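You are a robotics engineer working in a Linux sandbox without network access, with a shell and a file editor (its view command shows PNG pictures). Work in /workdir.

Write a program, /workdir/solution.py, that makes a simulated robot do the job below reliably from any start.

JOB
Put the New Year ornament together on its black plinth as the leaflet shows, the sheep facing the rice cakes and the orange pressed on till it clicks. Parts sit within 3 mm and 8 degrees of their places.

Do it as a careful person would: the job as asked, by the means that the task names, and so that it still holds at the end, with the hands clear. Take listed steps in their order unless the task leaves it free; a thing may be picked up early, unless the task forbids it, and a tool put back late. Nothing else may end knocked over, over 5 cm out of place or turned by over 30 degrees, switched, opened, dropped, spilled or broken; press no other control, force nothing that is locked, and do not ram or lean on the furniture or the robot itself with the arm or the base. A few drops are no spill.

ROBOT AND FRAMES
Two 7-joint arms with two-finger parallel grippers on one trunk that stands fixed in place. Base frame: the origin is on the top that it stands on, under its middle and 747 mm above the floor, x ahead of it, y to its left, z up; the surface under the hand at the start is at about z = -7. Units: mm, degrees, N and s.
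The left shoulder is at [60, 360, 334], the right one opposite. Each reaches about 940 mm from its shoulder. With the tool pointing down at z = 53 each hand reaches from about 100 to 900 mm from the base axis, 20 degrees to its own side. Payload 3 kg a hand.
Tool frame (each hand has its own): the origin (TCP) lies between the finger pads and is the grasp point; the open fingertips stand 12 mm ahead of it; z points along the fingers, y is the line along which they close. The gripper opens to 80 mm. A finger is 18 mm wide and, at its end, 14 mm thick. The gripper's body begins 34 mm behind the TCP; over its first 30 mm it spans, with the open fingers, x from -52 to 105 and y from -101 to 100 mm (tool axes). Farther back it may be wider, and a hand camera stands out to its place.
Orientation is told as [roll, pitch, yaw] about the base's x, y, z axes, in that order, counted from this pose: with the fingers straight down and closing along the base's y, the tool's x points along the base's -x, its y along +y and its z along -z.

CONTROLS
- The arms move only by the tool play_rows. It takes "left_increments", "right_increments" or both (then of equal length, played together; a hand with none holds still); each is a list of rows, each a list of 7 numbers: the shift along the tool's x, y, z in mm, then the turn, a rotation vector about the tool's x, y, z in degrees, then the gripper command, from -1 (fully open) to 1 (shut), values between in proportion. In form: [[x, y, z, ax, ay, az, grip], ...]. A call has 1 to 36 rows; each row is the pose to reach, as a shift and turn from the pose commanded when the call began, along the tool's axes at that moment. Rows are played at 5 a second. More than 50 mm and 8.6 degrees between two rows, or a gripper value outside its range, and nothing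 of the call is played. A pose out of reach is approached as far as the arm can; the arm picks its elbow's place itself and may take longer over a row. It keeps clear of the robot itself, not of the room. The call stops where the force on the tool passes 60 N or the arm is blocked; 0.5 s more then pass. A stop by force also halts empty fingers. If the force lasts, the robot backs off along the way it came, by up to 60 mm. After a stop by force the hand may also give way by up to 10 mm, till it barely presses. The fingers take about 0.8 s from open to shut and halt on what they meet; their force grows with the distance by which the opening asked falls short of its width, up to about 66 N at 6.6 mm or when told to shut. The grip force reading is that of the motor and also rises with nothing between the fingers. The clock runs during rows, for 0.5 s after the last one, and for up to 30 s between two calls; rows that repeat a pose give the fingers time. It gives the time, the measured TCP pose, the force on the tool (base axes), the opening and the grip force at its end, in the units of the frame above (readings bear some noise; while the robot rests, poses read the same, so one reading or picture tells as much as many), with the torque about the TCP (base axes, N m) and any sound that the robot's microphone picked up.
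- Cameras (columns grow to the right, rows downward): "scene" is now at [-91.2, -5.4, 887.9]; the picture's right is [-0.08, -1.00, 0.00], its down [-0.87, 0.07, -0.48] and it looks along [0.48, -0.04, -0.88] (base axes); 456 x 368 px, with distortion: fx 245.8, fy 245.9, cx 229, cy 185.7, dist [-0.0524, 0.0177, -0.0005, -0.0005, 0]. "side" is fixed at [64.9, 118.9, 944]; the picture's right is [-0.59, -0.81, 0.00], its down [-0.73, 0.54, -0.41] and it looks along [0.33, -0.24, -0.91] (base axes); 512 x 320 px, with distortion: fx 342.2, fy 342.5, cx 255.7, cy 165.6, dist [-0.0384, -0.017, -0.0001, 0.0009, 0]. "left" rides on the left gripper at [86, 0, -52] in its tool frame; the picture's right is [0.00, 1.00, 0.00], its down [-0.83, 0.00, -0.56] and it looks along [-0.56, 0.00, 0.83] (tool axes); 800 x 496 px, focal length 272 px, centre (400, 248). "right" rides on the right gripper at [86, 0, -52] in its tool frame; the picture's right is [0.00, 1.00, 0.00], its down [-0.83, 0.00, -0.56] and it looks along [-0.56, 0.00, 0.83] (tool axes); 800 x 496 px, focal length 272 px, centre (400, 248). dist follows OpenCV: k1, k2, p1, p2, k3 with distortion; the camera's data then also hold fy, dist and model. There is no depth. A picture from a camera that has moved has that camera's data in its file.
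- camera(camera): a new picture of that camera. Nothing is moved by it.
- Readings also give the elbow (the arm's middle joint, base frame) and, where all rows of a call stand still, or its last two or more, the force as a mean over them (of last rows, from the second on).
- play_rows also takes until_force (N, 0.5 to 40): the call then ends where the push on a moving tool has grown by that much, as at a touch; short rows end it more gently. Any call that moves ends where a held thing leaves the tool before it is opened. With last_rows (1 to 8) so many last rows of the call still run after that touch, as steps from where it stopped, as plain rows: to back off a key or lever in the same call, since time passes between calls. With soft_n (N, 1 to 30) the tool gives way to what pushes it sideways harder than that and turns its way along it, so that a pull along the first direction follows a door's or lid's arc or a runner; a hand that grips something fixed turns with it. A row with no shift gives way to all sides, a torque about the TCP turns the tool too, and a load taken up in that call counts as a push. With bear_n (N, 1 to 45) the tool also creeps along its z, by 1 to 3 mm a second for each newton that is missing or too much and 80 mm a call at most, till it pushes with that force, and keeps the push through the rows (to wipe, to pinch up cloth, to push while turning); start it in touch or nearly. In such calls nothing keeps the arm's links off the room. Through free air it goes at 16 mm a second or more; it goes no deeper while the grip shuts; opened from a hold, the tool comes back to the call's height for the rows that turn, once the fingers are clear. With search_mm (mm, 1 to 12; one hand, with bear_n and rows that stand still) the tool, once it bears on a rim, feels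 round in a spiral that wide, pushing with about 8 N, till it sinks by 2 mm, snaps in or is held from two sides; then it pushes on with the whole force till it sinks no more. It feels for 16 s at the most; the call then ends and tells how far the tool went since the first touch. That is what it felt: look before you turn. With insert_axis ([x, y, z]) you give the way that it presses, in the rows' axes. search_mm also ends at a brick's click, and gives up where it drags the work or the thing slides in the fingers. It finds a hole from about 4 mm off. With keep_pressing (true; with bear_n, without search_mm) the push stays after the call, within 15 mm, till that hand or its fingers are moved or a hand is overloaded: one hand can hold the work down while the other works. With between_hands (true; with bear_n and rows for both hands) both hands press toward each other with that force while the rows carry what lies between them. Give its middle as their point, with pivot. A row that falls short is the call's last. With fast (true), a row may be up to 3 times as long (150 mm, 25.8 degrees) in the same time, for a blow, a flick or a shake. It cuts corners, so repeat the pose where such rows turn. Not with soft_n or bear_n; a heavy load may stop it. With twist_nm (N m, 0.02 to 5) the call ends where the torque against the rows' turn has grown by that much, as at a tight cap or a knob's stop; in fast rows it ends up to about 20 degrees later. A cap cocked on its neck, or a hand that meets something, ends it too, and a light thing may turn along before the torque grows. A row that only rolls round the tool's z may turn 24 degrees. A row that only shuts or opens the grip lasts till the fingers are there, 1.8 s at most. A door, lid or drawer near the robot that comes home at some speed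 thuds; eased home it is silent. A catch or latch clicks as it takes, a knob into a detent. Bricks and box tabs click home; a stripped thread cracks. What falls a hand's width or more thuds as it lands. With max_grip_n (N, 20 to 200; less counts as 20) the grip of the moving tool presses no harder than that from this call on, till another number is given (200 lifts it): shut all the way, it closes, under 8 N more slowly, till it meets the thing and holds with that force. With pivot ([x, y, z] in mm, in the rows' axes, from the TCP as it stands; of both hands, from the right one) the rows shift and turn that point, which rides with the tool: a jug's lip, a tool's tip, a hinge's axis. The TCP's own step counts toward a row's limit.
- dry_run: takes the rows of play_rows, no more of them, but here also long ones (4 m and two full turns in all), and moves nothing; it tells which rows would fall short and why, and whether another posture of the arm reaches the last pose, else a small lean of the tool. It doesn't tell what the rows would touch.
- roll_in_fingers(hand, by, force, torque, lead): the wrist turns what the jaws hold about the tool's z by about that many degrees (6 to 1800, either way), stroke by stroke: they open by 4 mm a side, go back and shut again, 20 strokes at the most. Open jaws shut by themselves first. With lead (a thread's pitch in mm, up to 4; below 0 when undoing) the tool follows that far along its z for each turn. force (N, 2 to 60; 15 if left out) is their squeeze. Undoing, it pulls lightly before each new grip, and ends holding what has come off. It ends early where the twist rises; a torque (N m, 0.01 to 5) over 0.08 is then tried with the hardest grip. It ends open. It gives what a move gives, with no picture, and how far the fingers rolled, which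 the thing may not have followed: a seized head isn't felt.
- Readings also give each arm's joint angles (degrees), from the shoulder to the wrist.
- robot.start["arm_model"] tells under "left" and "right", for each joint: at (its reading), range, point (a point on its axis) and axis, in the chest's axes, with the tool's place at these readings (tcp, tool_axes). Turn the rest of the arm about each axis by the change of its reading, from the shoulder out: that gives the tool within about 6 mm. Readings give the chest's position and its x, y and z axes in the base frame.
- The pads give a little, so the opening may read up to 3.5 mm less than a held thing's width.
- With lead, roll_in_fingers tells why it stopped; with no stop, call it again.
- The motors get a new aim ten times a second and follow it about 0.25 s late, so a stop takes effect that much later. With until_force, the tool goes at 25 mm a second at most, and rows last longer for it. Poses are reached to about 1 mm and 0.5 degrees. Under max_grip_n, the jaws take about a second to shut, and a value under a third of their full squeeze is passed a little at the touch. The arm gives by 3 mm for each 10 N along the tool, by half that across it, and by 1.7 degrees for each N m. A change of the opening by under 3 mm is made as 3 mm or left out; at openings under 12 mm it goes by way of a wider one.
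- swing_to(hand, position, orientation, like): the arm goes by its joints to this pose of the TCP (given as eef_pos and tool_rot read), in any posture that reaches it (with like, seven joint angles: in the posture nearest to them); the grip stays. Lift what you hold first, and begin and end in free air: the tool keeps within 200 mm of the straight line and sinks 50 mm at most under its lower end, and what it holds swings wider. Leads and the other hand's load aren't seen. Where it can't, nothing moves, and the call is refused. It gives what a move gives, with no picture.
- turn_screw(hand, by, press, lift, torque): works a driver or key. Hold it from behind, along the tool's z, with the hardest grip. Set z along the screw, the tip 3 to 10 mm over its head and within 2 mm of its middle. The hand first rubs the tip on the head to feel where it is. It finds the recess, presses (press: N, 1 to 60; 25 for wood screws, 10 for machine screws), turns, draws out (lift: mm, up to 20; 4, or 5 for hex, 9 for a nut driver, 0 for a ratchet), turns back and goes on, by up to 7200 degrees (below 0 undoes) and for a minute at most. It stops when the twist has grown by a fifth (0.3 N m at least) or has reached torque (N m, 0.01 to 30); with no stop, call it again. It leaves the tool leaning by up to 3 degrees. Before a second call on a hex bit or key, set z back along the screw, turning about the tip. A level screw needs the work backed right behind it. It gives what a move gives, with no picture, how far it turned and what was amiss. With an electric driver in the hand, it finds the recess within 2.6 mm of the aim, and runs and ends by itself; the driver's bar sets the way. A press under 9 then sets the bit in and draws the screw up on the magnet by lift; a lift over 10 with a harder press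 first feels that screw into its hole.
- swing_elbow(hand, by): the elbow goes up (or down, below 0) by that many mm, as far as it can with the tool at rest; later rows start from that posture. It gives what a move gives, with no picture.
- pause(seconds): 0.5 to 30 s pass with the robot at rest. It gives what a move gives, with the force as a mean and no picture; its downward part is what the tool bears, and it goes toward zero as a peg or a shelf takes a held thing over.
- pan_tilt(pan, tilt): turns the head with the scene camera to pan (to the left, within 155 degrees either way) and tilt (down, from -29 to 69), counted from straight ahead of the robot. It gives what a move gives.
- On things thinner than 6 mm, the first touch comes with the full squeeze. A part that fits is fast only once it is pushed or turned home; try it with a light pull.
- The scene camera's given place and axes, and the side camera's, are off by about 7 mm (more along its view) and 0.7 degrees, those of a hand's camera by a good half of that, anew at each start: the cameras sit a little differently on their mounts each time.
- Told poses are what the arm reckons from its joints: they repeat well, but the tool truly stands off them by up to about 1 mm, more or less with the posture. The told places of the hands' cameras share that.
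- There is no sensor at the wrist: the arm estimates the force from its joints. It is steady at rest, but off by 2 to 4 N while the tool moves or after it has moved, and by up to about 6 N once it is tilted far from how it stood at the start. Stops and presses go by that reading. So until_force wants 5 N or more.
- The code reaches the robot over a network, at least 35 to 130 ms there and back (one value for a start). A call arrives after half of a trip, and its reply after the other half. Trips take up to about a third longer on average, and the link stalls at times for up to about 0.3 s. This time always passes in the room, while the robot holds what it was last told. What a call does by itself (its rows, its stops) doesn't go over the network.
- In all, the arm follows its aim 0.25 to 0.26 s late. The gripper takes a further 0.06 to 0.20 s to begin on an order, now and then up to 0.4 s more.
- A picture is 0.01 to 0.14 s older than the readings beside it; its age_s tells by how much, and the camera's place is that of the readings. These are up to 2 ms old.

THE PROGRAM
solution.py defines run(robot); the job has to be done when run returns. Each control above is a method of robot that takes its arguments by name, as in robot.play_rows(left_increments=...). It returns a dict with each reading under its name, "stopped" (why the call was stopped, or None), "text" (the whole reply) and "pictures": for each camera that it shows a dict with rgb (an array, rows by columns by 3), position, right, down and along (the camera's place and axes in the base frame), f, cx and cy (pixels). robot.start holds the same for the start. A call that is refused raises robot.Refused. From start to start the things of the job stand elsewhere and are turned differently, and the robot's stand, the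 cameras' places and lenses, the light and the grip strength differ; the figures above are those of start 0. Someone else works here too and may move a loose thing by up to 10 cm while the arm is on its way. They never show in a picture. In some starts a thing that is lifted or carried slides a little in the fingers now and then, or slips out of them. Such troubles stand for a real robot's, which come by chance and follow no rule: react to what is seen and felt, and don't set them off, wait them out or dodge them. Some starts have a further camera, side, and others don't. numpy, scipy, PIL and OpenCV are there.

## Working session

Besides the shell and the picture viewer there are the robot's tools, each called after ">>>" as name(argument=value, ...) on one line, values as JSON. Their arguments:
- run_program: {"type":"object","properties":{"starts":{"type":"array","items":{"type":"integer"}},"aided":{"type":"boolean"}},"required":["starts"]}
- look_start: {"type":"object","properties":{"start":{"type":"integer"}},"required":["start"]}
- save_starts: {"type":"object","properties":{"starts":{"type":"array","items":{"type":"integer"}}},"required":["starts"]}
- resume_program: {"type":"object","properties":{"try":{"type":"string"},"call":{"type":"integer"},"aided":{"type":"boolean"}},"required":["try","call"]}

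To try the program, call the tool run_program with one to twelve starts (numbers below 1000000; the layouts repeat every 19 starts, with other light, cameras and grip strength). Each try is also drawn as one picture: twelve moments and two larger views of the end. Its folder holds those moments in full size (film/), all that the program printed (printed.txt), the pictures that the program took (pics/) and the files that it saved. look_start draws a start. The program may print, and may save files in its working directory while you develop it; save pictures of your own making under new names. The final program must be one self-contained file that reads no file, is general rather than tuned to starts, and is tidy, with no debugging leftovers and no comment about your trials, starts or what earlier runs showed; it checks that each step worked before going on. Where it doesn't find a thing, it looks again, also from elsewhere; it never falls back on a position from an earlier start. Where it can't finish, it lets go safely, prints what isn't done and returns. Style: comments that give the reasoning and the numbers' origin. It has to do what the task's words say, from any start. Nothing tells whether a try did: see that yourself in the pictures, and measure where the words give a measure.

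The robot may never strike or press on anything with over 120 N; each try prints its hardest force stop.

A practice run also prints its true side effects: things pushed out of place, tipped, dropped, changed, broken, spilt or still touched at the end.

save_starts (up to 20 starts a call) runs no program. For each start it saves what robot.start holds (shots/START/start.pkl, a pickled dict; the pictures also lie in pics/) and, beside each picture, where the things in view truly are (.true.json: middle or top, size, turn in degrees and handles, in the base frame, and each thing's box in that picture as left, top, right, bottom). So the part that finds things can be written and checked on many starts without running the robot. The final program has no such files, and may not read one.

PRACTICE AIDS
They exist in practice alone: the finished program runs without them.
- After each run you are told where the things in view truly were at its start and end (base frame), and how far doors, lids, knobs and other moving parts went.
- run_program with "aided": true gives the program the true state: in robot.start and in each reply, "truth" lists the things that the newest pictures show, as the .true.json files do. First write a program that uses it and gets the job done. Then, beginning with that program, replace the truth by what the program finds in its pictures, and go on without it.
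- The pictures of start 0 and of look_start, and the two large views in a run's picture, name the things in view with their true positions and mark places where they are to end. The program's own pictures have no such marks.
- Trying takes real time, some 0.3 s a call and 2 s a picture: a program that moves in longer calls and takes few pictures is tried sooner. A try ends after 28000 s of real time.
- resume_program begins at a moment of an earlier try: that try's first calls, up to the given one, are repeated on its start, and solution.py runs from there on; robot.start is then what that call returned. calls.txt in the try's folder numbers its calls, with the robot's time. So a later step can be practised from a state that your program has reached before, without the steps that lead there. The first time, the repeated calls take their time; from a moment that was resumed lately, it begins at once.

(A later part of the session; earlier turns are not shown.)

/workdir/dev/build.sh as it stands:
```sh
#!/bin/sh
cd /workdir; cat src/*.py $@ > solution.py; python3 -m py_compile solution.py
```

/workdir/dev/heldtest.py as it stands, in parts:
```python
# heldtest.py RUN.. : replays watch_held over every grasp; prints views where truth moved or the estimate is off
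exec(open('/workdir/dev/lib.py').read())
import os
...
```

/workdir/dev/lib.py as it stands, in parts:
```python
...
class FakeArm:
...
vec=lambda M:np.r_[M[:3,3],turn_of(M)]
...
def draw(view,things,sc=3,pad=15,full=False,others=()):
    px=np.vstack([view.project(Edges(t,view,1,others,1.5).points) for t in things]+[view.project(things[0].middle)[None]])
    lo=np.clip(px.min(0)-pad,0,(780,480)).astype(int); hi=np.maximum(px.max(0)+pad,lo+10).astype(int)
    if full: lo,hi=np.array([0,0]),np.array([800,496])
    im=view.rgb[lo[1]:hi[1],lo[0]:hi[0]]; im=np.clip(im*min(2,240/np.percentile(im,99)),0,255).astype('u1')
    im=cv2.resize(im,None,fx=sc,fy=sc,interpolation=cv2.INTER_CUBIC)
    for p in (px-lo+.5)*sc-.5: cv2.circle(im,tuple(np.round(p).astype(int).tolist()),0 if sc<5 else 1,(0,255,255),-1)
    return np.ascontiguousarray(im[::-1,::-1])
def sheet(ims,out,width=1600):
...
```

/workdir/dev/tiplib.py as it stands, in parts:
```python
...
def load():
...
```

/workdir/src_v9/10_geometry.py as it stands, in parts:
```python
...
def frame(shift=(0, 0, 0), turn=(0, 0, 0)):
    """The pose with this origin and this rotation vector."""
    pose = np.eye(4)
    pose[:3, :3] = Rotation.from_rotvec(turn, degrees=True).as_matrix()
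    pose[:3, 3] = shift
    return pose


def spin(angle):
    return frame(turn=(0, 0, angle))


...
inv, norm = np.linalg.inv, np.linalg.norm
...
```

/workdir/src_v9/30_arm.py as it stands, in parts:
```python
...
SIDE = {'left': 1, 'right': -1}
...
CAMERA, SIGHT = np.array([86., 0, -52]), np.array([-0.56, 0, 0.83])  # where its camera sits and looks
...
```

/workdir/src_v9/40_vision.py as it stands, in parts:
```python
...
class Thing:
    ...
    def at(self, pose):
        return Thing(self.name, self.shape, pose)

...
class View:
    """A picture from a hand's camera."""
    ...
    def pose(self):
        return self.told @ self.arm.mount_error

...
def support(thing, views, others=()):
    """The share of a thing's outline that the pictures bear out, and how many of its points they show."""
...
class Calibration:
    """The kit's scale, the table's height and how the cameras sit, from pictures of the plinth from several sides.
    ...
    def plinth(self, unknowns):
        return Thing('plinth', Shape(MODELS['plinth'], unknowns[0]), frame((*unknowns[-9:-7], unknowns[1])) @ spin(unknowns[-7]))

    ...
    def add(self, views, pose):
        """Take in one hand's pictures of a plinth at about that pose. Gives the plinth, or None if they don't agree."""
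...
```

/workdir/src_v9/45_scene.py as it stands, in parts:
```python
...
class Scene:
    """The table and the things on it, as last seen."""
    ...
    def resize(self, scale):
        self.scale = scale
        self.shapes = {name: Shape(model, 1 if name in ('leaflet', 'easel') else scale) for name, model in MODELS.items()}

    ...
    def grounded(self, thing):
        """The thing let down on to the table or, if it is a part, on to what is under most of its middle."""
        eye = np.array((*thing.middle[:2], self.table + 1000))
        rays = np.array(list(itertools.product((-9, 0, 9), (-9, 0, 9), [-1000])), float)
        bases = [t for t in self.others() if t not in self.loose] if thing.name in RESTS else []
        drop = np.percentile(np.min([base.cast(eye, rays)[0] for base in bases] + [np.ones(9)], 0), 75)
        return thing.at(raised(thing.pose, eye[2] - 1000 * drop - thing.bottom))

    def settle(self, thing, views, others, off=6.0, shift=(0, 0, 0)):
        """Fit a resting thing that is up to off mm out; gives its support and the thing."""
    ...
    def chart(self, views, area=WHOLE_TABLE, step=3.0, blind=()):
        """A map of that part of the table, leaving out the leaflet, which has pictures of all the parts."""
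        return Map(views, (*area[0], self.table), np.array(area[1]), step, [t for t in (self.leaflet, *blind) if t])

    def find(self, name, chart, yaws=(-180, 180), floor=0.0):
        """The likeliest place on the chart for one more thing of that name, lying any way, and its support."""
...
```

```bash
cd /workdir; cat dev/lib.py | head -70; cat dev/trace.py; ls runs/045_start109/pics/*.png | sed 's/.*\///;s/.png//' | tr '\n' ' '; echo; ls runs/045_start115/pics/*.png | sed 's/.*\///;s/.png//' | tr '\n' ' '
```

```text
import sys,glob,time,pickle; sys.path.insert(0,'/workdir/dev')
for _f in sorted(glob.glob('/workdir/src/*.py')): exec(compile(open(_f).read(),_f,'exec'))
np.set_printoptions(precision=2,suppress=True,linewidth=170)
from types import SimpleNamespace as NS
class FakeArm:
    def __init__(s,side): s.side=side; s.mount_error=np.eye(4); s.held=None
def mkview(l,arm):
    arm.pose,arm.gap=l['pose'],l['gap']; v=View(l['pic'],arm); v.tag=l.get('tag'); return v
vec=lambda M:np.r_[M[:3,3],turn_of(M)]
def oldsets():
    CAL,PL,_=pickle.load(open('/workdir/dev/cal.pkl','rb')); out=[]
    FN={'screen':'goldscreen','bamboo':'bamboodecoration','large cake':'largecake','small cake':'smallcake','orange':'woodenorange','sign':'greetingsign','sheep':'claysheep'}
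    for d,cal in CAL:
        log,truth=pickle.load(open(f'/workdir/{d}/log.pkl','rb')); arms={s:FakeArm(s) for s in SIDE}
        for s in SIDE: arms[s].mount_error=cal[s]@frame(turn=(-.5/272*57.3,0,0))
        pl=[p for p in PL if p[0]==d][0]
        things=[('plinth',pl[1])]+[(n,P) for n,f in FN.items() for dd,P,s in pickle.load(open(f'/workdir/dev/fit_{f}.pkl','rb'))[1] if dd==d]
        out.append(NS(d=d,views=[mkview(l,arms[l['side']]) for l in log[1:]],truth=truth,scale=pl[2],table=pl[1][2,3],things=things,arms=arms))
    return out
def draw(view,things,sc=3,pad=15,full=False,others=()):
    px=np.vstack([view.project(Edges(t,view,1,others,1.5).points) for t in things]+[view.project(things[0].middle)[None]])
    lo=np.clip(px.min(0)-pad,0,(780,480)).astype(int); hi=np.maximum(px.max(0)+pad,lo+10).astype(int)
    if full: lo,hi=np.array([0,0]),np.array([800,496])
    im=view.rgb[lo[1]:hi[1],lo[0]:hi[0]]; im=np.clip(im*min(2,240/np.percentile(im,99)),0,255).astype('u1')
    im=cv2.resize(im,None,fx=sc,fy=sc,interpolation=cv2.INTER_CUBIC)
    for p in (px-lo+.5)*sc-.5: cv2.circle(im,tuple(np.round(p).astype(int).tolist()),0 if sc<5 else 1,(0,255,255),-1)
    return np.ascontiguousarray(im[::-1,::-1])
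def sheet(ims,out,width=1600):
    rows=[];cur=[];w=0
    for im in ims:
        if cur and w+im.shape[1]>width: rows.append(cur);cur=[];w=0
        cur.append(im);w+=im.shape[1]
    rows.append(cur); W=max(sum(i.shape[1] for i in r) for r in rows)
    S=np.zeros((sum(max(i.shape[0] for i in r) for r in rows),W,3),'u1');y=0
    for r in rows:
        x=0
        for i in r: S[y:y+i.shape[0],x:x+i.shape[1]]=i;x+=i.shape[1]
        y+=max(i.shape[0] for i in r)
    cv2.imwrite(out,S[...,::-1])
TN={'gold screen':'screen','bamboo decoration':'bamboo','large rice cake':'large cake','small rice cake':'small cake','wooden orange':'orange','greeting sign':'sign','clay sheep':'sheep','ornament plinth':'plinth','ornament leaflet':'leaflet','rice cake board':'sign tray','gold screen board':'screen tray'}
def truth_of(S):
    import json
    out={}
    for f in glob.glob(f'/workdir/shots/{S}/pics/*.true.json'):
        for t in json.load(open(f))['things']: out[(t['name'],tuple(t['centre']))]=t
    return list(out.values())
def true_scene(truth):
    sc=Scene(); pl=[t for t in truth if t['name']=='ornament plinth'][0]
    sc.table=pl['foot_top_z'][0]; sc.resize(pl['size'][0]/220)
    for t in truth:
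        n=TN.get(t['name'])
        if not n: continue
        th=sc.new(n,(0,t['tilt'],0) if n=='orange' else (t['tilt'],0,0))
        P=spin(t['yaw'])@th.pose; P[:2,3]=0; m=carry(P,th.shape.middle) if n!='leaflet' else np.zeros(3)
        P[:2,3]=np.array(t['centre'][:2])-m[:2]; P[2,3]+=t['foot_top_z'][0]-sc.table if n!='leaflet' else 0
        if n=='leaflet': P[2,3]=sc.table
        th.pose=P
        if n=='plinth': sc.plinth=th
        elif n=='leaflet': sc.leaflet=th
        elif 'tray' in n: sc.trays.append(th)
        else: sc.loose.append(th)
    return sc
def scene_of(st):
    sc=Scene(); sc.table=st['table']; sc.resize(st['scale']); T=lambda d:d and Thing(d[0],sc.shapes[d[0]],d[1].copy())
    sc.leaflet,sc.plinth=T(st['leaflet']),T(st['plinth']); sc.trays,sc.loose,pl=[[*map(T,st[k])] for k in ('trays','loose','placed')]; sc.placed=dict(zip(st.get('steps') and [STEPS[k] for k in st['steps']] or STEPS,pl))
    return sc
class Run:
    def __init__(s,d):
        s.d=d; s.recs,s.end=pickle.load(open(f'/workdir/runs/{d}/views.pkl','rb')); s.arms={k:FakeArm(k) for k in SIDE}
        for k in SIDE: s.arms[k].mount_error=s.end['mounts'][k]


# ================= development tracing (not part of the final program)
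import pickle, time, traceback, os
np.set_printoptions(precision=2, suppress=True, linewidth=200)
_log = open('trace.txt', 'w'); _views = []; _truth = [None]; os.makedirs('views', exist_ok=True); _n = [0]; _t0 = time.process_time(); _depth = [0]
def _p(*a): print('%4d %4.0f' % (_n[0], time.process_time() - _t0), '  ' * _depth[0], *a, file=_log, flush=True)
def _vec(M): return np.r_[M[:3, 3], turn_of(M)]
def _show(x):
    if isinstance(x, Thing): return '%s%s' % (x.name, _vec(x.pose).round(1))
    if isinstance(x, Arm): return x.side
    if isinstance(x, View): return 'view%d' % x.n
    if isinstance(x, Pick): return 'Pick(%s %s grip%s w%.1f)' % (x.arm.side, x.joints.round(), unfold(x.grip.pose).round(1), x.grip.width)
    if isinstance(x, Step): return x.name
    if isinstance(x, np.ndarray): return str((unfold(x) if x.shape == (4, 4) else x).round(1))
    if isinstance(x, (list, tuple)): return '[%d]' % len(x) if len(x) > 5 else '(' + ', '.join(map(_show, x)) + ')'
    if isinstance(x, (float, np.floating)): return '%.2f' % x
    return str(x)[:60] if not isinstance(x, Map) else 'map'
def _wrap(cls, name, enter=False, after=None):
    f = getattr(cls, name, None)
    if f is None: return
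    def g(self, *a, **k):
        if enter: _p('>', name, *map(_show, a))
        _depth[0] += enter
        try: r = f(self, *a, **k)
        except Trouble as e:
            _p('!', name, e); raise
        finally: _depth[0] -= enter
        if not enter or r is not None or after: _p('<' if enter else '=', name, *([] if enter else map(_show, a[:2])), '->', _show(r), after(self, *a) if after else '')
        return r
    setattr(cls, name, g)
class _Robot:
    def __init__(s, r): s.r = r; s.start = r.start; s.Refused = r.Refused
    def __getattr__(s, name):
        def g(**k):
            o = getattr(s.r, name)(**k); _n[0] += 1
            if name == 'camera': _truth[0] = o.get('truth')
            opts = {a: b for a, b in k.items() if 'increments' not in a and a != 'insert_axis'}
            if name == 'play_rows':
                side = 'left' if 'left_increments' in k else 'right'; rows = k[side + '_increments']
                extra = [l for l in o['text'].split('\n') if l and not l.startswith(('time_s', 'left_', 'right_', 'chest', 'head', 'left joints', 'right joints', 'stopped', 'stops so'))]
                if opts or o['stopped'] or len(rows) <= 2 and not np.any(np.round(rows[-1][:6], 3)) or extra:
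                    _p('play', side[0], len(rows), np.round(rows[-1], 1), opts, '| pos', o[side + '_eef_pos'], 'F', o[side + '_force'], 'gap', o[side + '_finger_gap'], o[side + '_grip_force'], '|', (o['stopped'] or '').split('): ')[-1][:45], extra or '')
            elif name == 'dry_run' and 'every row' not in o['text']: _p('dry', o['text'][:200])
            return o
        return g
_init = View.__init__
_play = Arm.play
def _pl(self, poses, **o):
    r = _play(self, poses, **o); w, t = apart(self.pose, poses[-1])
    if not o and (w > 3 or t > 2): _p('MISS', self.side, _vec(inv(poses[-1]) @ self.pose).round(1), self.joints)
    return r
Arm.play = _pl
def _vinit(self, picture, arm):
    _init(self, picture, arm); self.n = len(_views)
    _views.append(dict(side=arm.side, pose=arm.pose.copy(), gap=arm.gap, call=_n[0], held=arm.held and (arm.held.name, arm.held.pose), state=_state(), truth=_truth[0], joints=arm.joints, pic={**picture, 'rgb': None}))
    open('views/%d.bin' % self.n, 'wb').write(cv2.imencode('.png', picture['rgb'])[1].tobytes())
View.__init__ = _vinit
_job = [None]
def _state():
    j = _job[0]; sc = j.scene; d = lambda t: t and (t.name, t.pose.copy())
    return dict(table=sc.table, scale=sc.scale, leaflet=d(sc.leaflet), plinth=d(sc.plinth), trays=[*map(d, sc.trays)], loose=[*map(d, sc.loose)],
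                placed=[*map(d, sc.placed.values())], steps=[STEPS.index(k) for k in sc.placed], mounts={a.side: a.mount_error.copy() for a in j.arms}, busy=j.busy and j.busy.side,
                held={a.side: (d(a.held), a.opening) for a in j.arms})
_jinit = Job.__init__
def _ji(self, robot): _jinit(self, robot); _job[0] = self
Job.__init__ = _ji
_wrap(Job, 'survey', True, lambda j: 'scale %.3f table %.1f ' % (j.scene.scale, j.scene.table) + ' '.join(_show(t) for t in j.scene.others()))
_wrap(Job, 'calibrate', True, lambda j, arm, v: _vec(arm.mount_error))
for _name in 'do', 'take', 'insert', 'search_table', 'look_round', 'press', 'press_from_above', 'slide_plinth', 'draw_out', 'straighten', 'put_down', 'dip', 'lower', 'inspect', 'verify', 'aim', 'finish': _wrap(Job, _name, True)
_wrap(Job, 'recheck'); _wrap(Job, 'bring'); _wrap(Job, 'misfit'); _wrap(Job, 'look_at')
_wrap(Job, 'watch_held', after=lambda j, arm, *a: arm.held and unfold(inv(arm.held.pose)))
_wrap(Job, 'watch_plinth', after=lambda j, *a: _show(j.scene.plinth))
_wrap(Scene, 'find'); _wrap(Job, 'fetch'); _wrap(Job, 'way_to'); _wrap(Arm, 'feel')
_settle = Scene.pin_down
def _st(self, thing, views, others, *a, **k):
    r = _settle(self, thing, views, others, *a, **k)
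    if sys._getframe(1).f_code.co_name in ('take', 'insert', 'find_missing', 'seated'): _p('settle', thing.name, _show(views), '%.2f' % r[0], _vec(inv(thing.pose) @ r[1].pose))
    return r
import sys
Scene.pin_down = _st
_bf = best_fit
def best_fit(guesses, views, *a, **k):
    r = _bf(guesses, views, *a, **k); who = sys._getframe(1).f_code.co_name
    if who in ('sits', 'verify', 'fitted') and sys._getframe(2).f_code.co_name != 'cocked':
        g = guesses[0].pose; ref = views[0].tool if who == 'fitted' else g
        _p('  fit', who, r[1].name, len(guesses), '%.2f' % r[0], _vec(inv(ref) @ r[1].pose @ inv(ref @ views[0].arm.holds[-1] if who == 'fitted' else g) @ ref).round(1))
    return r
_run = run
def run(robot):
    try: (globals().get('dev_run') or _run)(_Robot(robot))
    except Exception: _p(traceback.format_exc()); print(traceback.format_exc()[-600:])
    finally: pickle.dump((_views, _job[0] and _state()), open('views.pkl', 'wb'))
000_left 000_right 000_scene 000_side 015_left 019_left 023_left 028_left 034_left 040_left 045_left 049_left 052_left 063_right 067_right 071_right 076_right 081_right 087_right 093_right 096_right 099_right 106_right 107_right 109_right 116_right 120_right 123_right 125_right 144_right 155_left 156_left 166_left 177_right 179_right 181_right 188_right 192_right 194_right 197_right 204_right 214_right 216_right 218_right 225_right 229_right 231_right 233_right 241_right 248_right 250_right 252_right 259_right 263_right 265_right 267_right 275_right 289_left 291_left 293_left 299_left 303_left 306_left 308_left 315_left 321_left 324_left 326_left 334_left 337_left 340_left 352_right 354_right 356_right 365_right 368_right 371_right 377_right 379_right 381_right 390_right 393_right 396_right 408_left 410_left 412_left 420_left 423_left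 426_left 438_right 440_right 442_right 453_right 456_right 460_right 466_right 468_right 470_right 478_right 481_right 484_right 496_left 498_left 500_left 509_left 512_left 515_left 526_right 528_right 530_right 542_right 545_right 548_right 554_right 556_right 558_right 567_right 570_right 573_right 584_left 586_left 588_left 597_left 600_left 603_left 615_right 617_right 619_right 630_right 633_right 636_right 642_right 644_right 646_right 655_right 658_right 661_right 672_left 674_left 676_left 684_left 687_left 690_left 702_right 704_right 706_right 
000_left 000_right 000_scene 000_side 014_left 017_left 021_left 028_left 034_left 039_left 043_left 047_left 051_left 055_left 059_left 063_left 066_left 070_left 074_left 077_left 081_left 
```

```bash
cd /workdir && cat > dev/pics.py <<'E'
# pics.py RUN scale n n ... -> v/a.png (montage of a try's own pictures)
import sys, glob, cv2, numpy as np
d='runs/'+sys.argv[1]; sc=float(sys.argv[2]); tiles=[]
for n in sys.argv[3:]:
    crop=n.endswith('c'); p=sorted(glob.glob(f'{d}/pics/{int(n.rstrip("c")):03d}_*.png'))[0]; im=cv2.imread(p)
    if crop: im=cv2.resize(im[248:496,200:600],None,fx=2,fy=2,interpolation=cv2.INTER_CUBIC)
    im=cv2.resize(im,None,fx=sc,fy=sc,interpolation=cv2.INTER_AREA); cv2.putText(im,p.split('/')[-1][:-4],(4,16),0,0.5,(0,255,255),1); tiles.append(im)
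w=int(1600//tiles[0].shape[1])
while len(tiles)%w: tiles.append(0*tiles[0])
cv2.imwrite('v/a.png',np.vstack([np.hstack(tiles[k:k+w]) for k in range(0,len(tiles),w)]))
E
python3 dev/pics.py 045_start109 0.5 45 49 289 291 293 299 303 306 308 315 324 326; grep -v "play_rows$\|camera$\|dry_run$\|swing_to$" runs/045_start109/calls.txt | head -30
```

```text
(no output)
```

View /workdir/v/a.png

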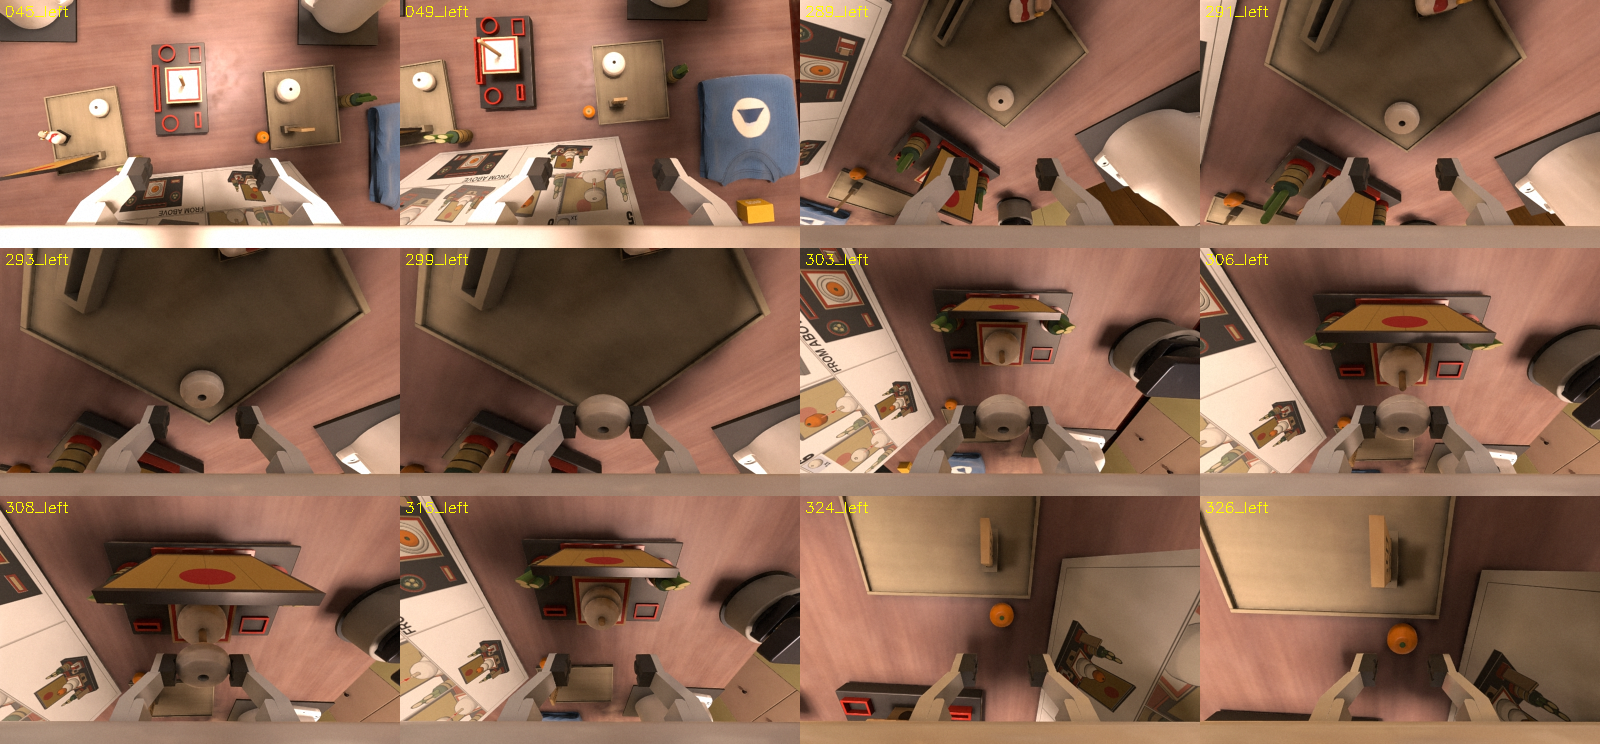

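```bash
cd /workdir && dev/build.sh dev/trace.py && sed -n 290,325p runs/045_start109/calls.txt | tr '\n' ';'; python3 dev/pics.py 045_start115 0.5 14 17 21 28 34 39 43 47 51 55 59 63
```

```text
290 425.6 s play_rows;291 425.6 s camera;292 426.5 s play_rows;293 428.6 s play_rows;294 429.6 s play_rows;295 431.1 s play_rows;296 431.2 s dry_run;297 432.3 s play_rows;298 435.9 s play_rows;299 435.9 s camera;300 436.0 s dry_run;301 437.3 s play_rows;302 437.4 s camera;303 437.4 s dry_run;304 438.4 s play_rows;305 438.4 s camera;306 440.9 s dry_run;307 442.5 s play_rows;308 445.4 s swing_to;309 448.3 s swing_to;310 451.2 s swing_to;311 453.4 s swing_to;312 455.7 s swing_to;313 458.4 s swing_to;314 458.5 s dry_run;315 460.8 s play_rows;316 460.9 s camera;317 462.0 s play_rows;318 462.1 s camera;319 463.2 s play_rows;320 463.3 s camera;321 464.1 s play_rows;322 465.9 s play_rows;323 466.9 s play_rows;324 468.4 s play_rows;325 468.5 s dry_run;
```

View /workdir/v/a.png

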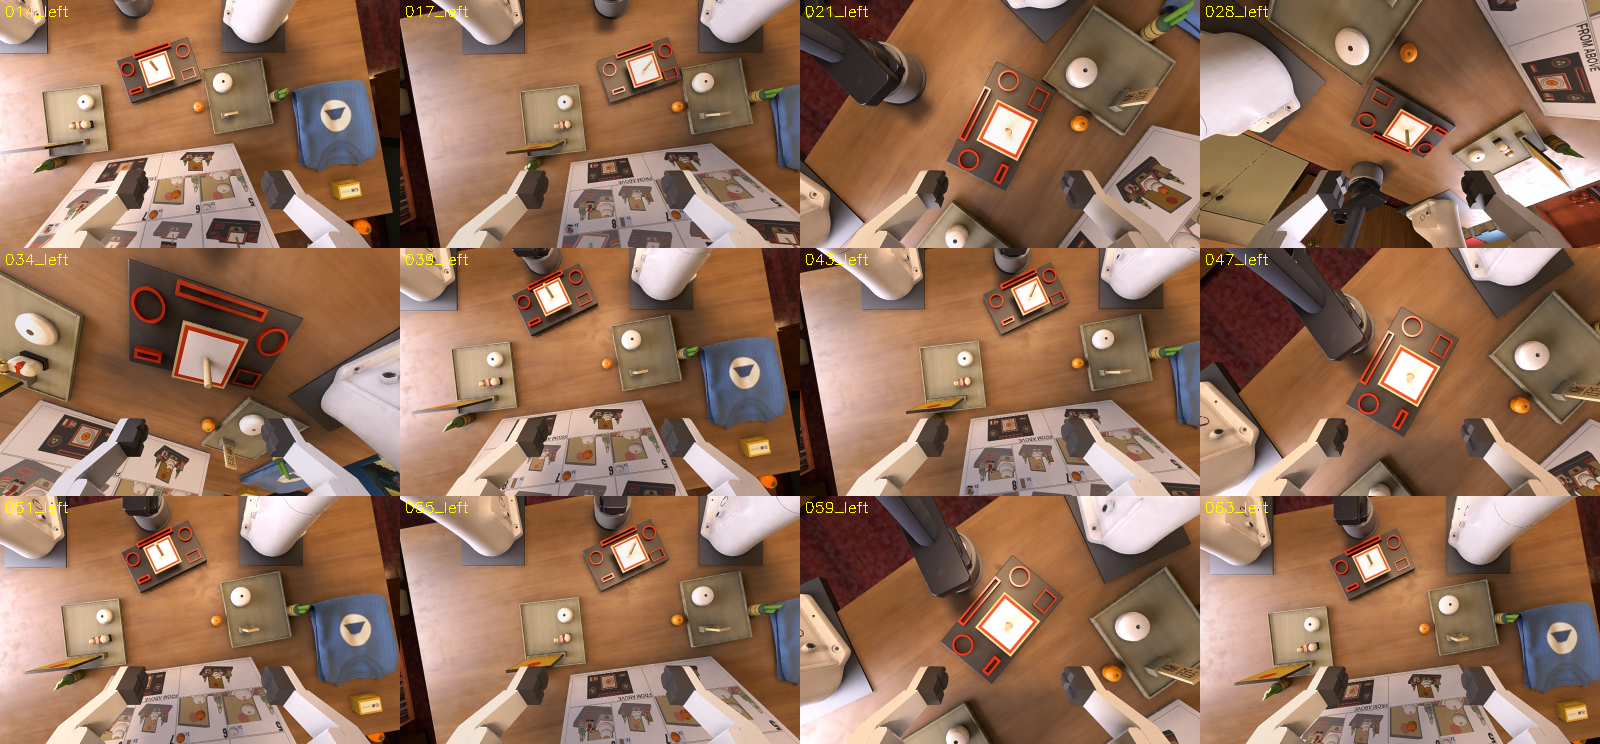

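>>> run_program(starts=[109,115], aided=true)

```text
start 109: the program ran to its end; ended at 521 s after 373 calls; force stops 0; side effects: none; picture: runs/046_start109/film.png
truly, at the start (base frame, mm): 
truly, at the end (base frame, mm): ornament plinth middle [271.0, -16.0, 44.0], turned -177.0 degrees; large rice cake middle [271.0, -5.0, 55.0], turned -104.0 degrees; small rice cake middle [271.0, -5.0, 74.0], turned -111.0 degrees; gold screen middle [274.0, -65.0, 68.0], turned -177.0 degrees; bamboo decoration middle [196.0, -44.0, 52.0], turned -177.0 degrees; bamboo decoration middle [349.0, -35.0, 52.0], turned -176.0 degrees; greeting sign middle [341.0, 26.0, 44.0], turned -177.0 degrees; clay sheep middle [200.0, 17.0, 33.0], turned -177.0 degrees; wooden orange middle [271.0, -5.0, 95.0], turned -111.0 degrees
The ornament is together.

start 115: the program ran to its end; ended at 655 s after 456 calls; force stops 0; side effects: none; picture: runs/046_start115/film.png
truly, at the start (base frame, mm): ornament plinth middle [216.0, 79.0, 49.0], turned 108.0 degrees; large rice cake middle [253.0, 262.0, 15.0], turned -80.0 degrees; small rice cake middle [308.0, -136.0, 13.0], turned -84.0 degrees; gold screen middle [428.0, -187.0, 60.0], turned -84.0 degrees; bamboo decoration middle [292.0, 416.0, 37.0], turned 134.0 degrees; bamboo decoration middle [483.0, -221.0, 37.0], turned -57.0 degrees; greeting sign middle [345.0, 278.0, 35.0], turned -80.0 degrees; clay sheep middle [374.0, -139.0, 23.0], turned 100.0 degrees; wooden orange middle [321.0, 192.0, 9.0], turned 13.0 degrees; ornament leaflet middle [553.0, 99.0, 130.0], turned -82.0 degrees; blue t-shirt middle [368.0, 582.0, 9.0], its own corners (two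 of the hem, then the upper outer ends) [[482.0, 627.0, 9.0], [494.0, 561.0, 6.0], [409.0, 516.0, 7.0], [386.0, 659.0, 9.0]], the middle of its top edge [490.0, 606.0, 5.0], 27% lying open; yuzu soap middle [563.0, 622.0, 9.0], turned -80.0 degrees; rice cake board middle [289.0, 309.0, 9.0], turned -80.0 degrees; gold screen board middle [362.0, -174.0, 9.0], turned -84.0 degrees
truly, at the end (base frame, mm): ornament plinth middle [217.0, 75.0, 49.0], turned 108.0 degrees; large rice cake middle [228.0, 80.0, 60.0], turned 27.0 degrees; small rice cake middle [228.0, 79.0, 81.0], turned -18.0 degrees; gold screen middle [166.0, 59.0, 74.0], turned 108.0 degrees; bamboo decoration middle [167.0, 145.0, 57.0], turned 107.0 degrees; bamboo decoration middle [218.0, -11.0, 57.0], turned 109.0 degrees; greeting sign middle [279.0, 15.0, 49.0], turned 108.0 degrees; clay sheep middle [231.0, 158.0, 37.0], turned 108.0 degrees; wooden orange middle [228.0, 79.0, 103.0], turned 115.0 degrees
screen: the screen slid in the fingers as it was lifted
The ornament is together.
```

```bash
cd /workdir; cat > solution.py <<'E'
def run(robot):
    print(robot.start['text'][:900])
    robot.camera(camera='left')
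E
sed -n 325,668p runs/045_start109/calls.txt | awk '{d=$2-p; p=$2; printf "%s%s:%.1f ", substr($4,1,1), ($4=="camera"?$1:""), d}' | cut -c1-2500
```

```text
d:468.5 p:1.1 p:3.6 c328:0.0 d:0.1 p:2.1 c331:0.0 d:0.1 p:1.7 c334:0.0 d:2.6 p:2.4 s:2.9 d:0.0 p:2.3 c340:0.1 p:1.0 c342:0.0 p:1.2 c344:0.1 p:0.8 p:1.8 p:0.9 p:1.6 d:0.0 p:1.2 p:3.9 c352:0.1 d:0.0 p:1.2 c355:0.0 d:0.1 p:1.1 c358:0.1 d:5.2 p:1.5 s:2.3 s:2.8 s:2.1 s:2.8 s:3.0 s:3.0 d:0.0 p:2.0 c369:0.0 p:1.0 c371:0.0 p:1.2 c373:0.1 p:0.8 p:1.9 p:0.9 p:1.6 d:0.1 p:1.3 p:3.5 c381:0.1 d:0.0 p:1.9 c384:0.1 d:0.0 p:1.7 c387:0.1 d:5.6 p:1.6 s:2.9 s:3.5 s:2.4 s:2.2 s:2.3 s:2.1 d:0.0 p:2.4 c398:0.0 p:1.2 c400:0.0 p:1.2 c402:0.0 p:0.9 p:2.3 p:1.0 p:1.5 d:0.1 p:1.0 p:2.2 s:1.8 d:0.0 p:2.3 c413:0.1 d:0.1 p:1.3 c416:0.0 d:0.1 p:1.1 c419:0.0 d:5.3 p:1.6 s:2.8 d:0.0 p:2.4 c425:0.0 p:1.0 c427:0.1 p:1.2 c429:0.1 p:0.8 p:2.0 p:1.0 p:1.5 d:0.1 p:1.1 p:4.0 c437:0.0 d:0.1 p:1.3 c440:0.1 d:0.2 p:0.9 c443:0.1 d:6.3 p:1.6 s:2.3 s:2.2 s:2.8 s:2.1 s:3.7 s:3.0 d:0.0 p:2.1 c454:0.1 p:1.0 c456:0.0 p:1.2 c458:0.1 p:0.8 p:2.4 p:0.9 p:1.6 d:0.1 p:1.2 p:3.7 c466:0.0 d:0.1 p:1.4 c469:0.0 d:0.1 p:1.7 c472:0.0 d:6.6 p:1.6 s:3.0 s:3.5 s:3.0 s:2.1 s:3.1 s:2.0 d:0.0 p:2.3 c483:0.1 p:1.0 c485:0.0 p:1.0 c487:0.1 p:0.8 p:2.1 p:0.9 p:1.6 d:0.1 p:1.7 p:2.2 s:1.7 d:0.1 p:2.5 c498:0.1 d:0.1 p:1.3 c501:0.0 d:0.1 p:1.7 c504:0.1 d:6.5 p:2.3 s:2.8 d:0.0 p:2.6 c510:0.0 p:1.1 c512:0.1 p:1.9 c514:0.1 p:1.0 p:2.1 p:1.0 p:1.5 d:0.1 p:1.1 p:4.0 c522:0.0 d:0.1 p:1.5 c525:0.0 d:0.1 p:1.0 c528:0.0 d:6.8 p:1.8 s:2.2 s:2.8 s:2.2 s:2.8 s:3.7 s:3.2 d:0.1 p:2.0 c539:0.0 p:1.0 c541:0.1 p:0.9 c543:0.1 p:1.0 p:2.2 p:0.9 p:1.5 d:0.1 p:1.9 p:3.6 c551:0.0 d:0.1 p:2.1 c554:0.0 d:0.1 p:1.7 c557:0.0 d:6.8 p:1.6 s:2.9 s:2.9 s:2.4 s:2.9 s:2.3 s:2.0 d:0.0 p:2.5 c568:0.1 p:1.0 c570:0.0 p:1.8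 c572:0.0 p:0.8 p:2.3 p:1.0 p:1.5 d:0.1 p:0.9 p:2.2 s:1.7 d:0.0 p:2.4 c583:0.0 d:0.1 p:1.4 c586:0.0 d:0.1 p:0.9 c589:0.1 d:7.2 p:1.5 s:2.9 d:0.0 p:2.4 c595:0.0 p:1.0 c597:0.0 p:1.2 c599:0.1 p:0.8 p:2.3 p:0.9 p:1.7 d:0.1 p:1.1 p:4.0 c607:0.0 d:0.1 p:1.4 c610:0.0 d:0.1 p:0.9 c613:0.1 d:6.9 p:1.6 s:2.3 s:2.3 s:2.0 s:2.2 s:3.8 s:3.0 d:0.0 p:2.0 c624:0.0 p:1.1 c626:0.1 p:1.2 c628:0.0 p:0.8 p:2.2 p:0.9 p:1.5 d:0.1 p:1.3 p:3.5 c636:0.0 d:0.1 p:1.4 c639:0.0 d:0.1 p:1.1 c642:0.0 d:7.2 p:1.6 s:3.6 s:2.8 s:3.0 s:2.2 s:2.4 s:2.8 d:0.0 p:2.5 c653:0.0 p:1.0 c655:0.1 p:1.1 c657:0.1 p:0.8 p:1.7 p:1.0 p:1.5 d:0.1 p:0.9 p:2.9 s:2.3 s:2.3 s:3.0 s:2.2 
```

>>> resume_program(try="045_start109", call=322, aided=true)

```text
start 109: the program ran to its end; ended at 466 s after 1 calls; force stops 0; side effects: newyear leaflet is still touched; picture: runs/047_start109/film.png
truly, at the start (base frame, mm): 
truly, at the end (base frame, mm): ornament plinth middle [267.0, -16.0, 44.0], turned -177.0 degrees; large rice cake middle [266.0, -5.0, 55.0], turned -103.0 degrees; small rice cake middle [267.0, -5.0, 74.0], turned -126.0 degrees; gold screen middle [270.0, -66.0, 68.0], turned -177.0 degrees; bamboo decoration middle [192.0, -44.0, 52.0], turned -177.0 degrees; bamboo decoration middle [345.0, -36.0, 52.0], turned -176.0 degrees; greeting sign middle [358.0, 238.0, 31.0], turned -84.0 degrees; clay sheep middle [378.0, -289.0, 20.0], turned 61.0 degrees; wooden orange middle [378.0, 174.0, 7.0], turned -17.0 degrees; rice cake board middle [308.0, 270.0, 7.0], turned -84.0 degrees; ornament leaflet middle [552.0, 44.0, 129.0], turned -84.0 degrees; blue t-shirt middle [407.0, 537.0, 7.0], its own corners (two of the hem, then the upper outer ends) [[524.0, 573.0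, 8.0], [531.0, 506.0, 5.0], [443.0, 468.0, 6.0], [431.0, 612.0, 8.0]], the middle of its top edge [531.0, 551.0, 4.0], 27% lying open; gold screen board middle [366.0, -233.0, 7.0], turned -80.0 degrees
time_s: 465.9
left_eef_pos: [-260.1, 740.9, 365.3]
left_tool_rot: [-0.2, -0.1, 85.1]
left_force: [-1.1, -0.2, 0.2]
left_wrist_torque: [-0.01, -0.1, -0.02]
left_finger_gap: 79.4
left_grip_force: 0.0
left_joint angles: [-125.3, -9.9, -4.6, 124.8, -0.7, 65.1, -44.4]
left_elbow: [39.1, 378.1, 659.1]
right_eef_pos: [378.1, 168.7, 25.8]
right_tool_rot: [0.9, 14.5, -79.3]
right_force: [-0.9, 1.6, 4.1]
right_wrist_torque: [-0.24, -0.19, -0.02]
right_finger_gap: 39.4
right_grip_force: 0.1
right_joint angles: [71.8, 39.7, -11.1, 114.3, 47.6, 20.5, 99.3]
right_elbow: [158.1, -113.9, 525.9]
right joints allow a turn about the tool's z of: [30.0, -360.0]
chest position: [-0.1, -0.0, 334.1]
chest axes: [[1.0, 0.0, 0.0], [0.0, 1.0, 0.0], [0.0, 0.0, 1.0]]
head pan, tilt: [6.0, 62.7]
stopped in row 6 (right hand): the force on the tool changed by as much as was asked; the commanded pose now lies on the r
```

```bash
cd /workdir && export OMP_NUM_THREADS=1 OPENBLAS_NUM_THREADS=1 && sed -n 70,100p dev/lib.py; cat >> dev/lib.py <<'E'
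def raw_views(d, lo=1, hi=9999, arms=None):
    """views from an untraced try's pics"""
    import json
    from PIL import Image
    arms=arms or {s:FakeArm(s) for s in SIDE}; C=frame(CAMERA); C[:3,:3]=Rotation.from_matrix(np.c_[(0,1,0),(-.829,0,-.559),(-.559,0,.829)]).as_matrix(); out=[]
    for p in sorted(glob.glob(f'/workdir/runs/{d}/pics/*.png')):
        n,side=p.split('/')[-1][:-4].split('_')
        if side in SIDE and lo<=int(n)<=hi:
            j=json.load(open(p[:-3]+'json')); j['rgb']=np.array(Image.open(p).convert('RGB')); T=frame(j['position']); T[:3,:3]=Rotation.from_matrix(np.c_[j['right'],j['down'],j['along']]).as_matrix()
            a=arms[side]; a.pose=T@inv(C); a.gap=80; v=View(j,a); v.n=int(n); out.append(v)
    return out
E
cat > /tmp/leaf.py <<'E'
exec(open('/workdir/dev/lib.py').read())
V=raw_views('045_start109',1,99); sc=Scene(); cal=Calibration(); over=[]
for side in SIDE:
    vs=[v for v in V if v.arm.side==side]
    if not sc.leaflet:
        s,sc.leaflet=sc.find('leaflet', sc.chart(vs[:2], ((450, 0), (350, 450)), 6), (-150, -30)); print('found',s,vec(sc.leaflet.pose))
    sc.plinth=sc.find('plinth', sc.chart(vs[:2], ((340, 0), (240, 340)), 4))[1]
    p=cal.add(vs[:6],sc.plinth.pose); sc.resize(cal.unknowns[0]); sc.plinth,sc.table=p,p.pose[2,3]; over+=vs[6:]
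s,l=sc.settle(sc.grounded(sc.leaflet),over,[]); print('settled',s,vec(l.pose))
T=l.at(frame((552,44,sc.table))@spin(-84)); print('true',support(T,over),support(l,over)); s,t=sc.settle(T,over,[]); print(s,vec(t.pose))
sheet([draw(v,[l],1,full=True) for v in (V[0],V[1],over[0],over[1])],'/workdir/v/a.png')
E
python3 /tmp/leaf.py
```

```text
        for k in SIDE: s.arms[k].mount_error=s.end['mounts'][k]
    def view(s,n):
        r=s.recs[n]; v=mkview({**r,'pic':{**r['pic'],'rgb':cv2.imdecode(np.fromfile(f'/workdir/runs/{s.d}/views/{n}.bin','u1'),1)}},s.arms[r['side']]); v.n=n; return v
    def state(s,n): return s.recs[n]['state'] if n<len(s.recs) else s.end
    def scene(s,n): return scene_of(s.state(n))
    def held(s,n,sc,after=True):
        r=s.recs[n]; h=s.state(n+1)['held'][r['side']][0] if after else None
        h=h or r['held']
        return h and Thing(h[0],sc.shapes[h[0]],r['pose']@h[1])
found 0.7060970667062928 [781.83  82.89  -9.93  -0.02  -0.   -89.73]
settled 0.007617159364678922 [781.65  82.2   -8.7   -0.02  -0.   -89.79]
true (np.float64(0.6844443156354815), np.float64(620.8000000000001)) (np.float64(0.007617159364678922), np.float64(142.0))
0.8475328167731803 [551.04  44.2   -2.28   0.01   0.29 -84.06]
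```

View /workdir/v/a.png

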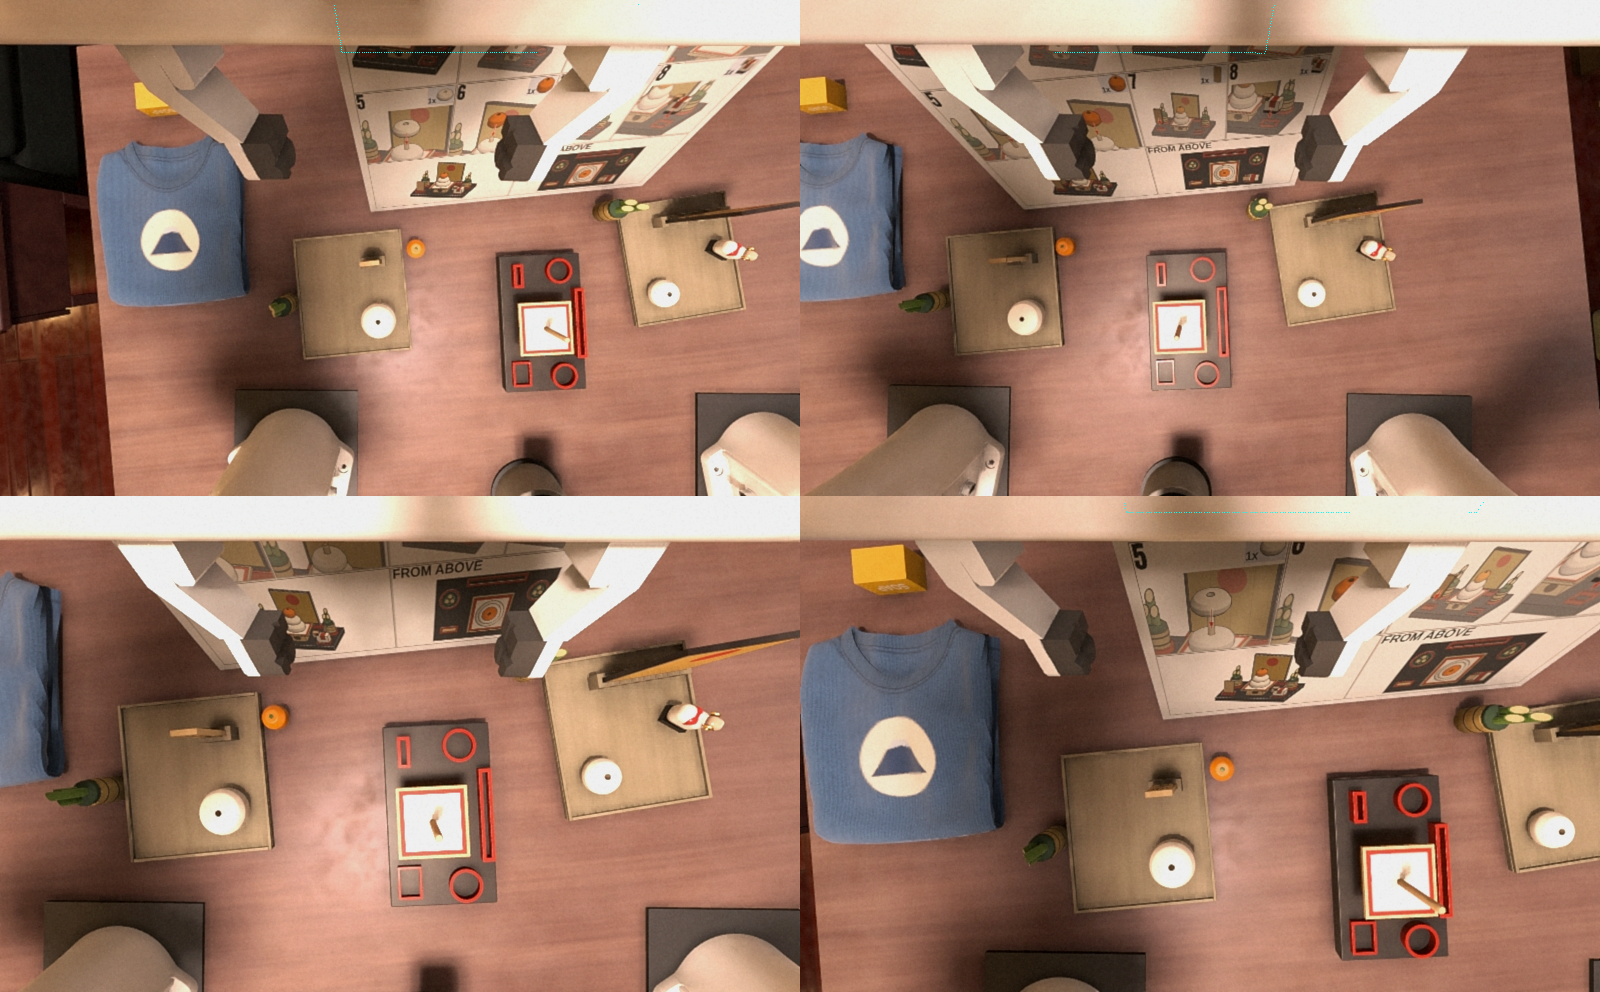

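```bash
cd /workdir && export OMP_NUM_THREADS=1 OPENBLAS_NUM_THREADS=1; cat > /tmp/edge.py <<'E'
import glob,cv2,numpy as np
seen={}
for d in sorted(glob.glob('/workdir/runs/*_start*')):
    s=int(d.split('start')[1])
    for side in 'left','right':
        ps=sorted(glob.glob(f'{d}/pics/*_{side}.png'))[1:10]
        if len(ps)<8 or (s,side) in seen: continue
        A=np.array([cv2.imread(p)[400:,330:470].astype('f4').mean(2) for p in ps])
        g=np.median(np.abs(A[:,2:]-A[:,:-2]).transpose(1,0,2).reshape(94,-1),1)
        seen[s,side]=401+g.argmax() if g.max()>12 else 499
v=np.array(sorted(seen.values())); print(len(v),v[:15],np.percentile(v,[5,25,50,75]))
E
python3 /tmp/edge.py; cat dev/heldtest.py | head -50; cat dev/surveytest.py; df -h /workdir | tail -1; ls runs | wc -l
```

```text
242 [442 443 443 443 448 450 451 453 455 455 456 456 457 458 461] [457.05 477.   493.   499.  ]
# heldtest.py RUN.. : replays watch_held over every grasp; prints views where truth moved or the estimate is off
exec(open('/workdir/dev/lib.py').read())
import os
FakeArm.holds_by_end=Arm.holds_by_end
S=collections.defaultdict(list); t0=time.time()
for d in sys.argv[1:]:
    R=Run(d); name=None
    for n,r in enumerate(R.recs):
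        if not r['held']: name=None; continue
        if not os.path.exists(f'runs/{d}/views/{n}.bin'): continue
        sc=R.scene(n); arm=R.arms[r['side']]
        if name is None:
            name=r['held'][0]; k=0; first=Thing(name,sc.shapes[name],r['held'][1]); held,taken=first,[first.pose]; arm.width=max(r['gap'],17*(name=='bamboo'))
        k+=1
        if k>6: continue
        arm.held,arm.holds=held,taken; v=R.view(n); J=Job.__new__(Job); J.scene=sc
        try: s=J.watch_held(arm,v)
        except Trouble: s=-1
        held,taken=arm.held,arm.holds; arm.held=None
        c=[t for t in r['truth'] or [] if TN.get(t['name'])==name]
        if not c: continue
        t=min(c,key=lambda t:norm(np.array(t['centre'])-r['pose'][:3,3])); loc=carry(inv(r['pose']),t['centre'])
        off=np.array((-3.3-first.shape.middle[0]/sc.scale,0,0))*sc.scale*(name=='sheep'); mid=lambda h:carry(h.pose,h.shape.middle+off)
        true,err=loc-mid(first),loc-mid(held); S[name].append((s,norm(err)))
        if norm(true)>3 or norm(err)>2.5: print(d[2:],n,name,'score %.2f'%s,'true',true.round(1),'tilt',t['tilt'],'err',err.round(1),'est tilt %.0f'%angle_between((r['pose']@held.pose)[:3,2],UP),'gap',r['gap'],'BAD'*int(norm(err)>2.5))
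for k,v in S.items(): v=np.array(v); print(k,len(v),'score pct',np.percentile(v[v[:,1]<2.5,0],[0,5,25,50]),'bad',(v[:,1]>2.5).sum())
print(time.time()-t0)
# surveytest.py RUN.. : find the trays again from the recorded survey
exec(open('/workdir/dev/lib.py').read())
for d in sys.argv[1:]:
    R=Run(d); n=[k for k,r in enumerate(R.recs) if r['state']['trays']][0]; sc=R.scene(n); was=sc.trays; sc.trays,sc.loose=[],[]
    idx=[k for k in range(n) if 200<R.recs[k]['pose'][2,3]<260 and abs(unfold(R.recs[k]['pose'])[3])<3]
    views=[R.view(k) for k in idx]; t0=time.time(); chart=sc.chart(views,blind=[sc.plinth])
    for _ in range(2): sc.find_tray(chart)
    sc.loose=[next(sc.candidates(nm,chart))[1] for nm in RACKS]
    print(d,len(idx),[(t.name[:4],t.pose[:2,3].round(),round(heading(t.pose)),round(float(support(t,views,sc.others(t))[0]),2),[np.round(apart(t.pose,o.pose)) for o in was if o.name==t.name]) for t in sc.trays],[round(float(support(t,views,sc.others(t))[0]),2) for t in sc.loose],round(time.time()-t0),flush=True)
/dev/vda        252G   22G   60G  27% /
213
```

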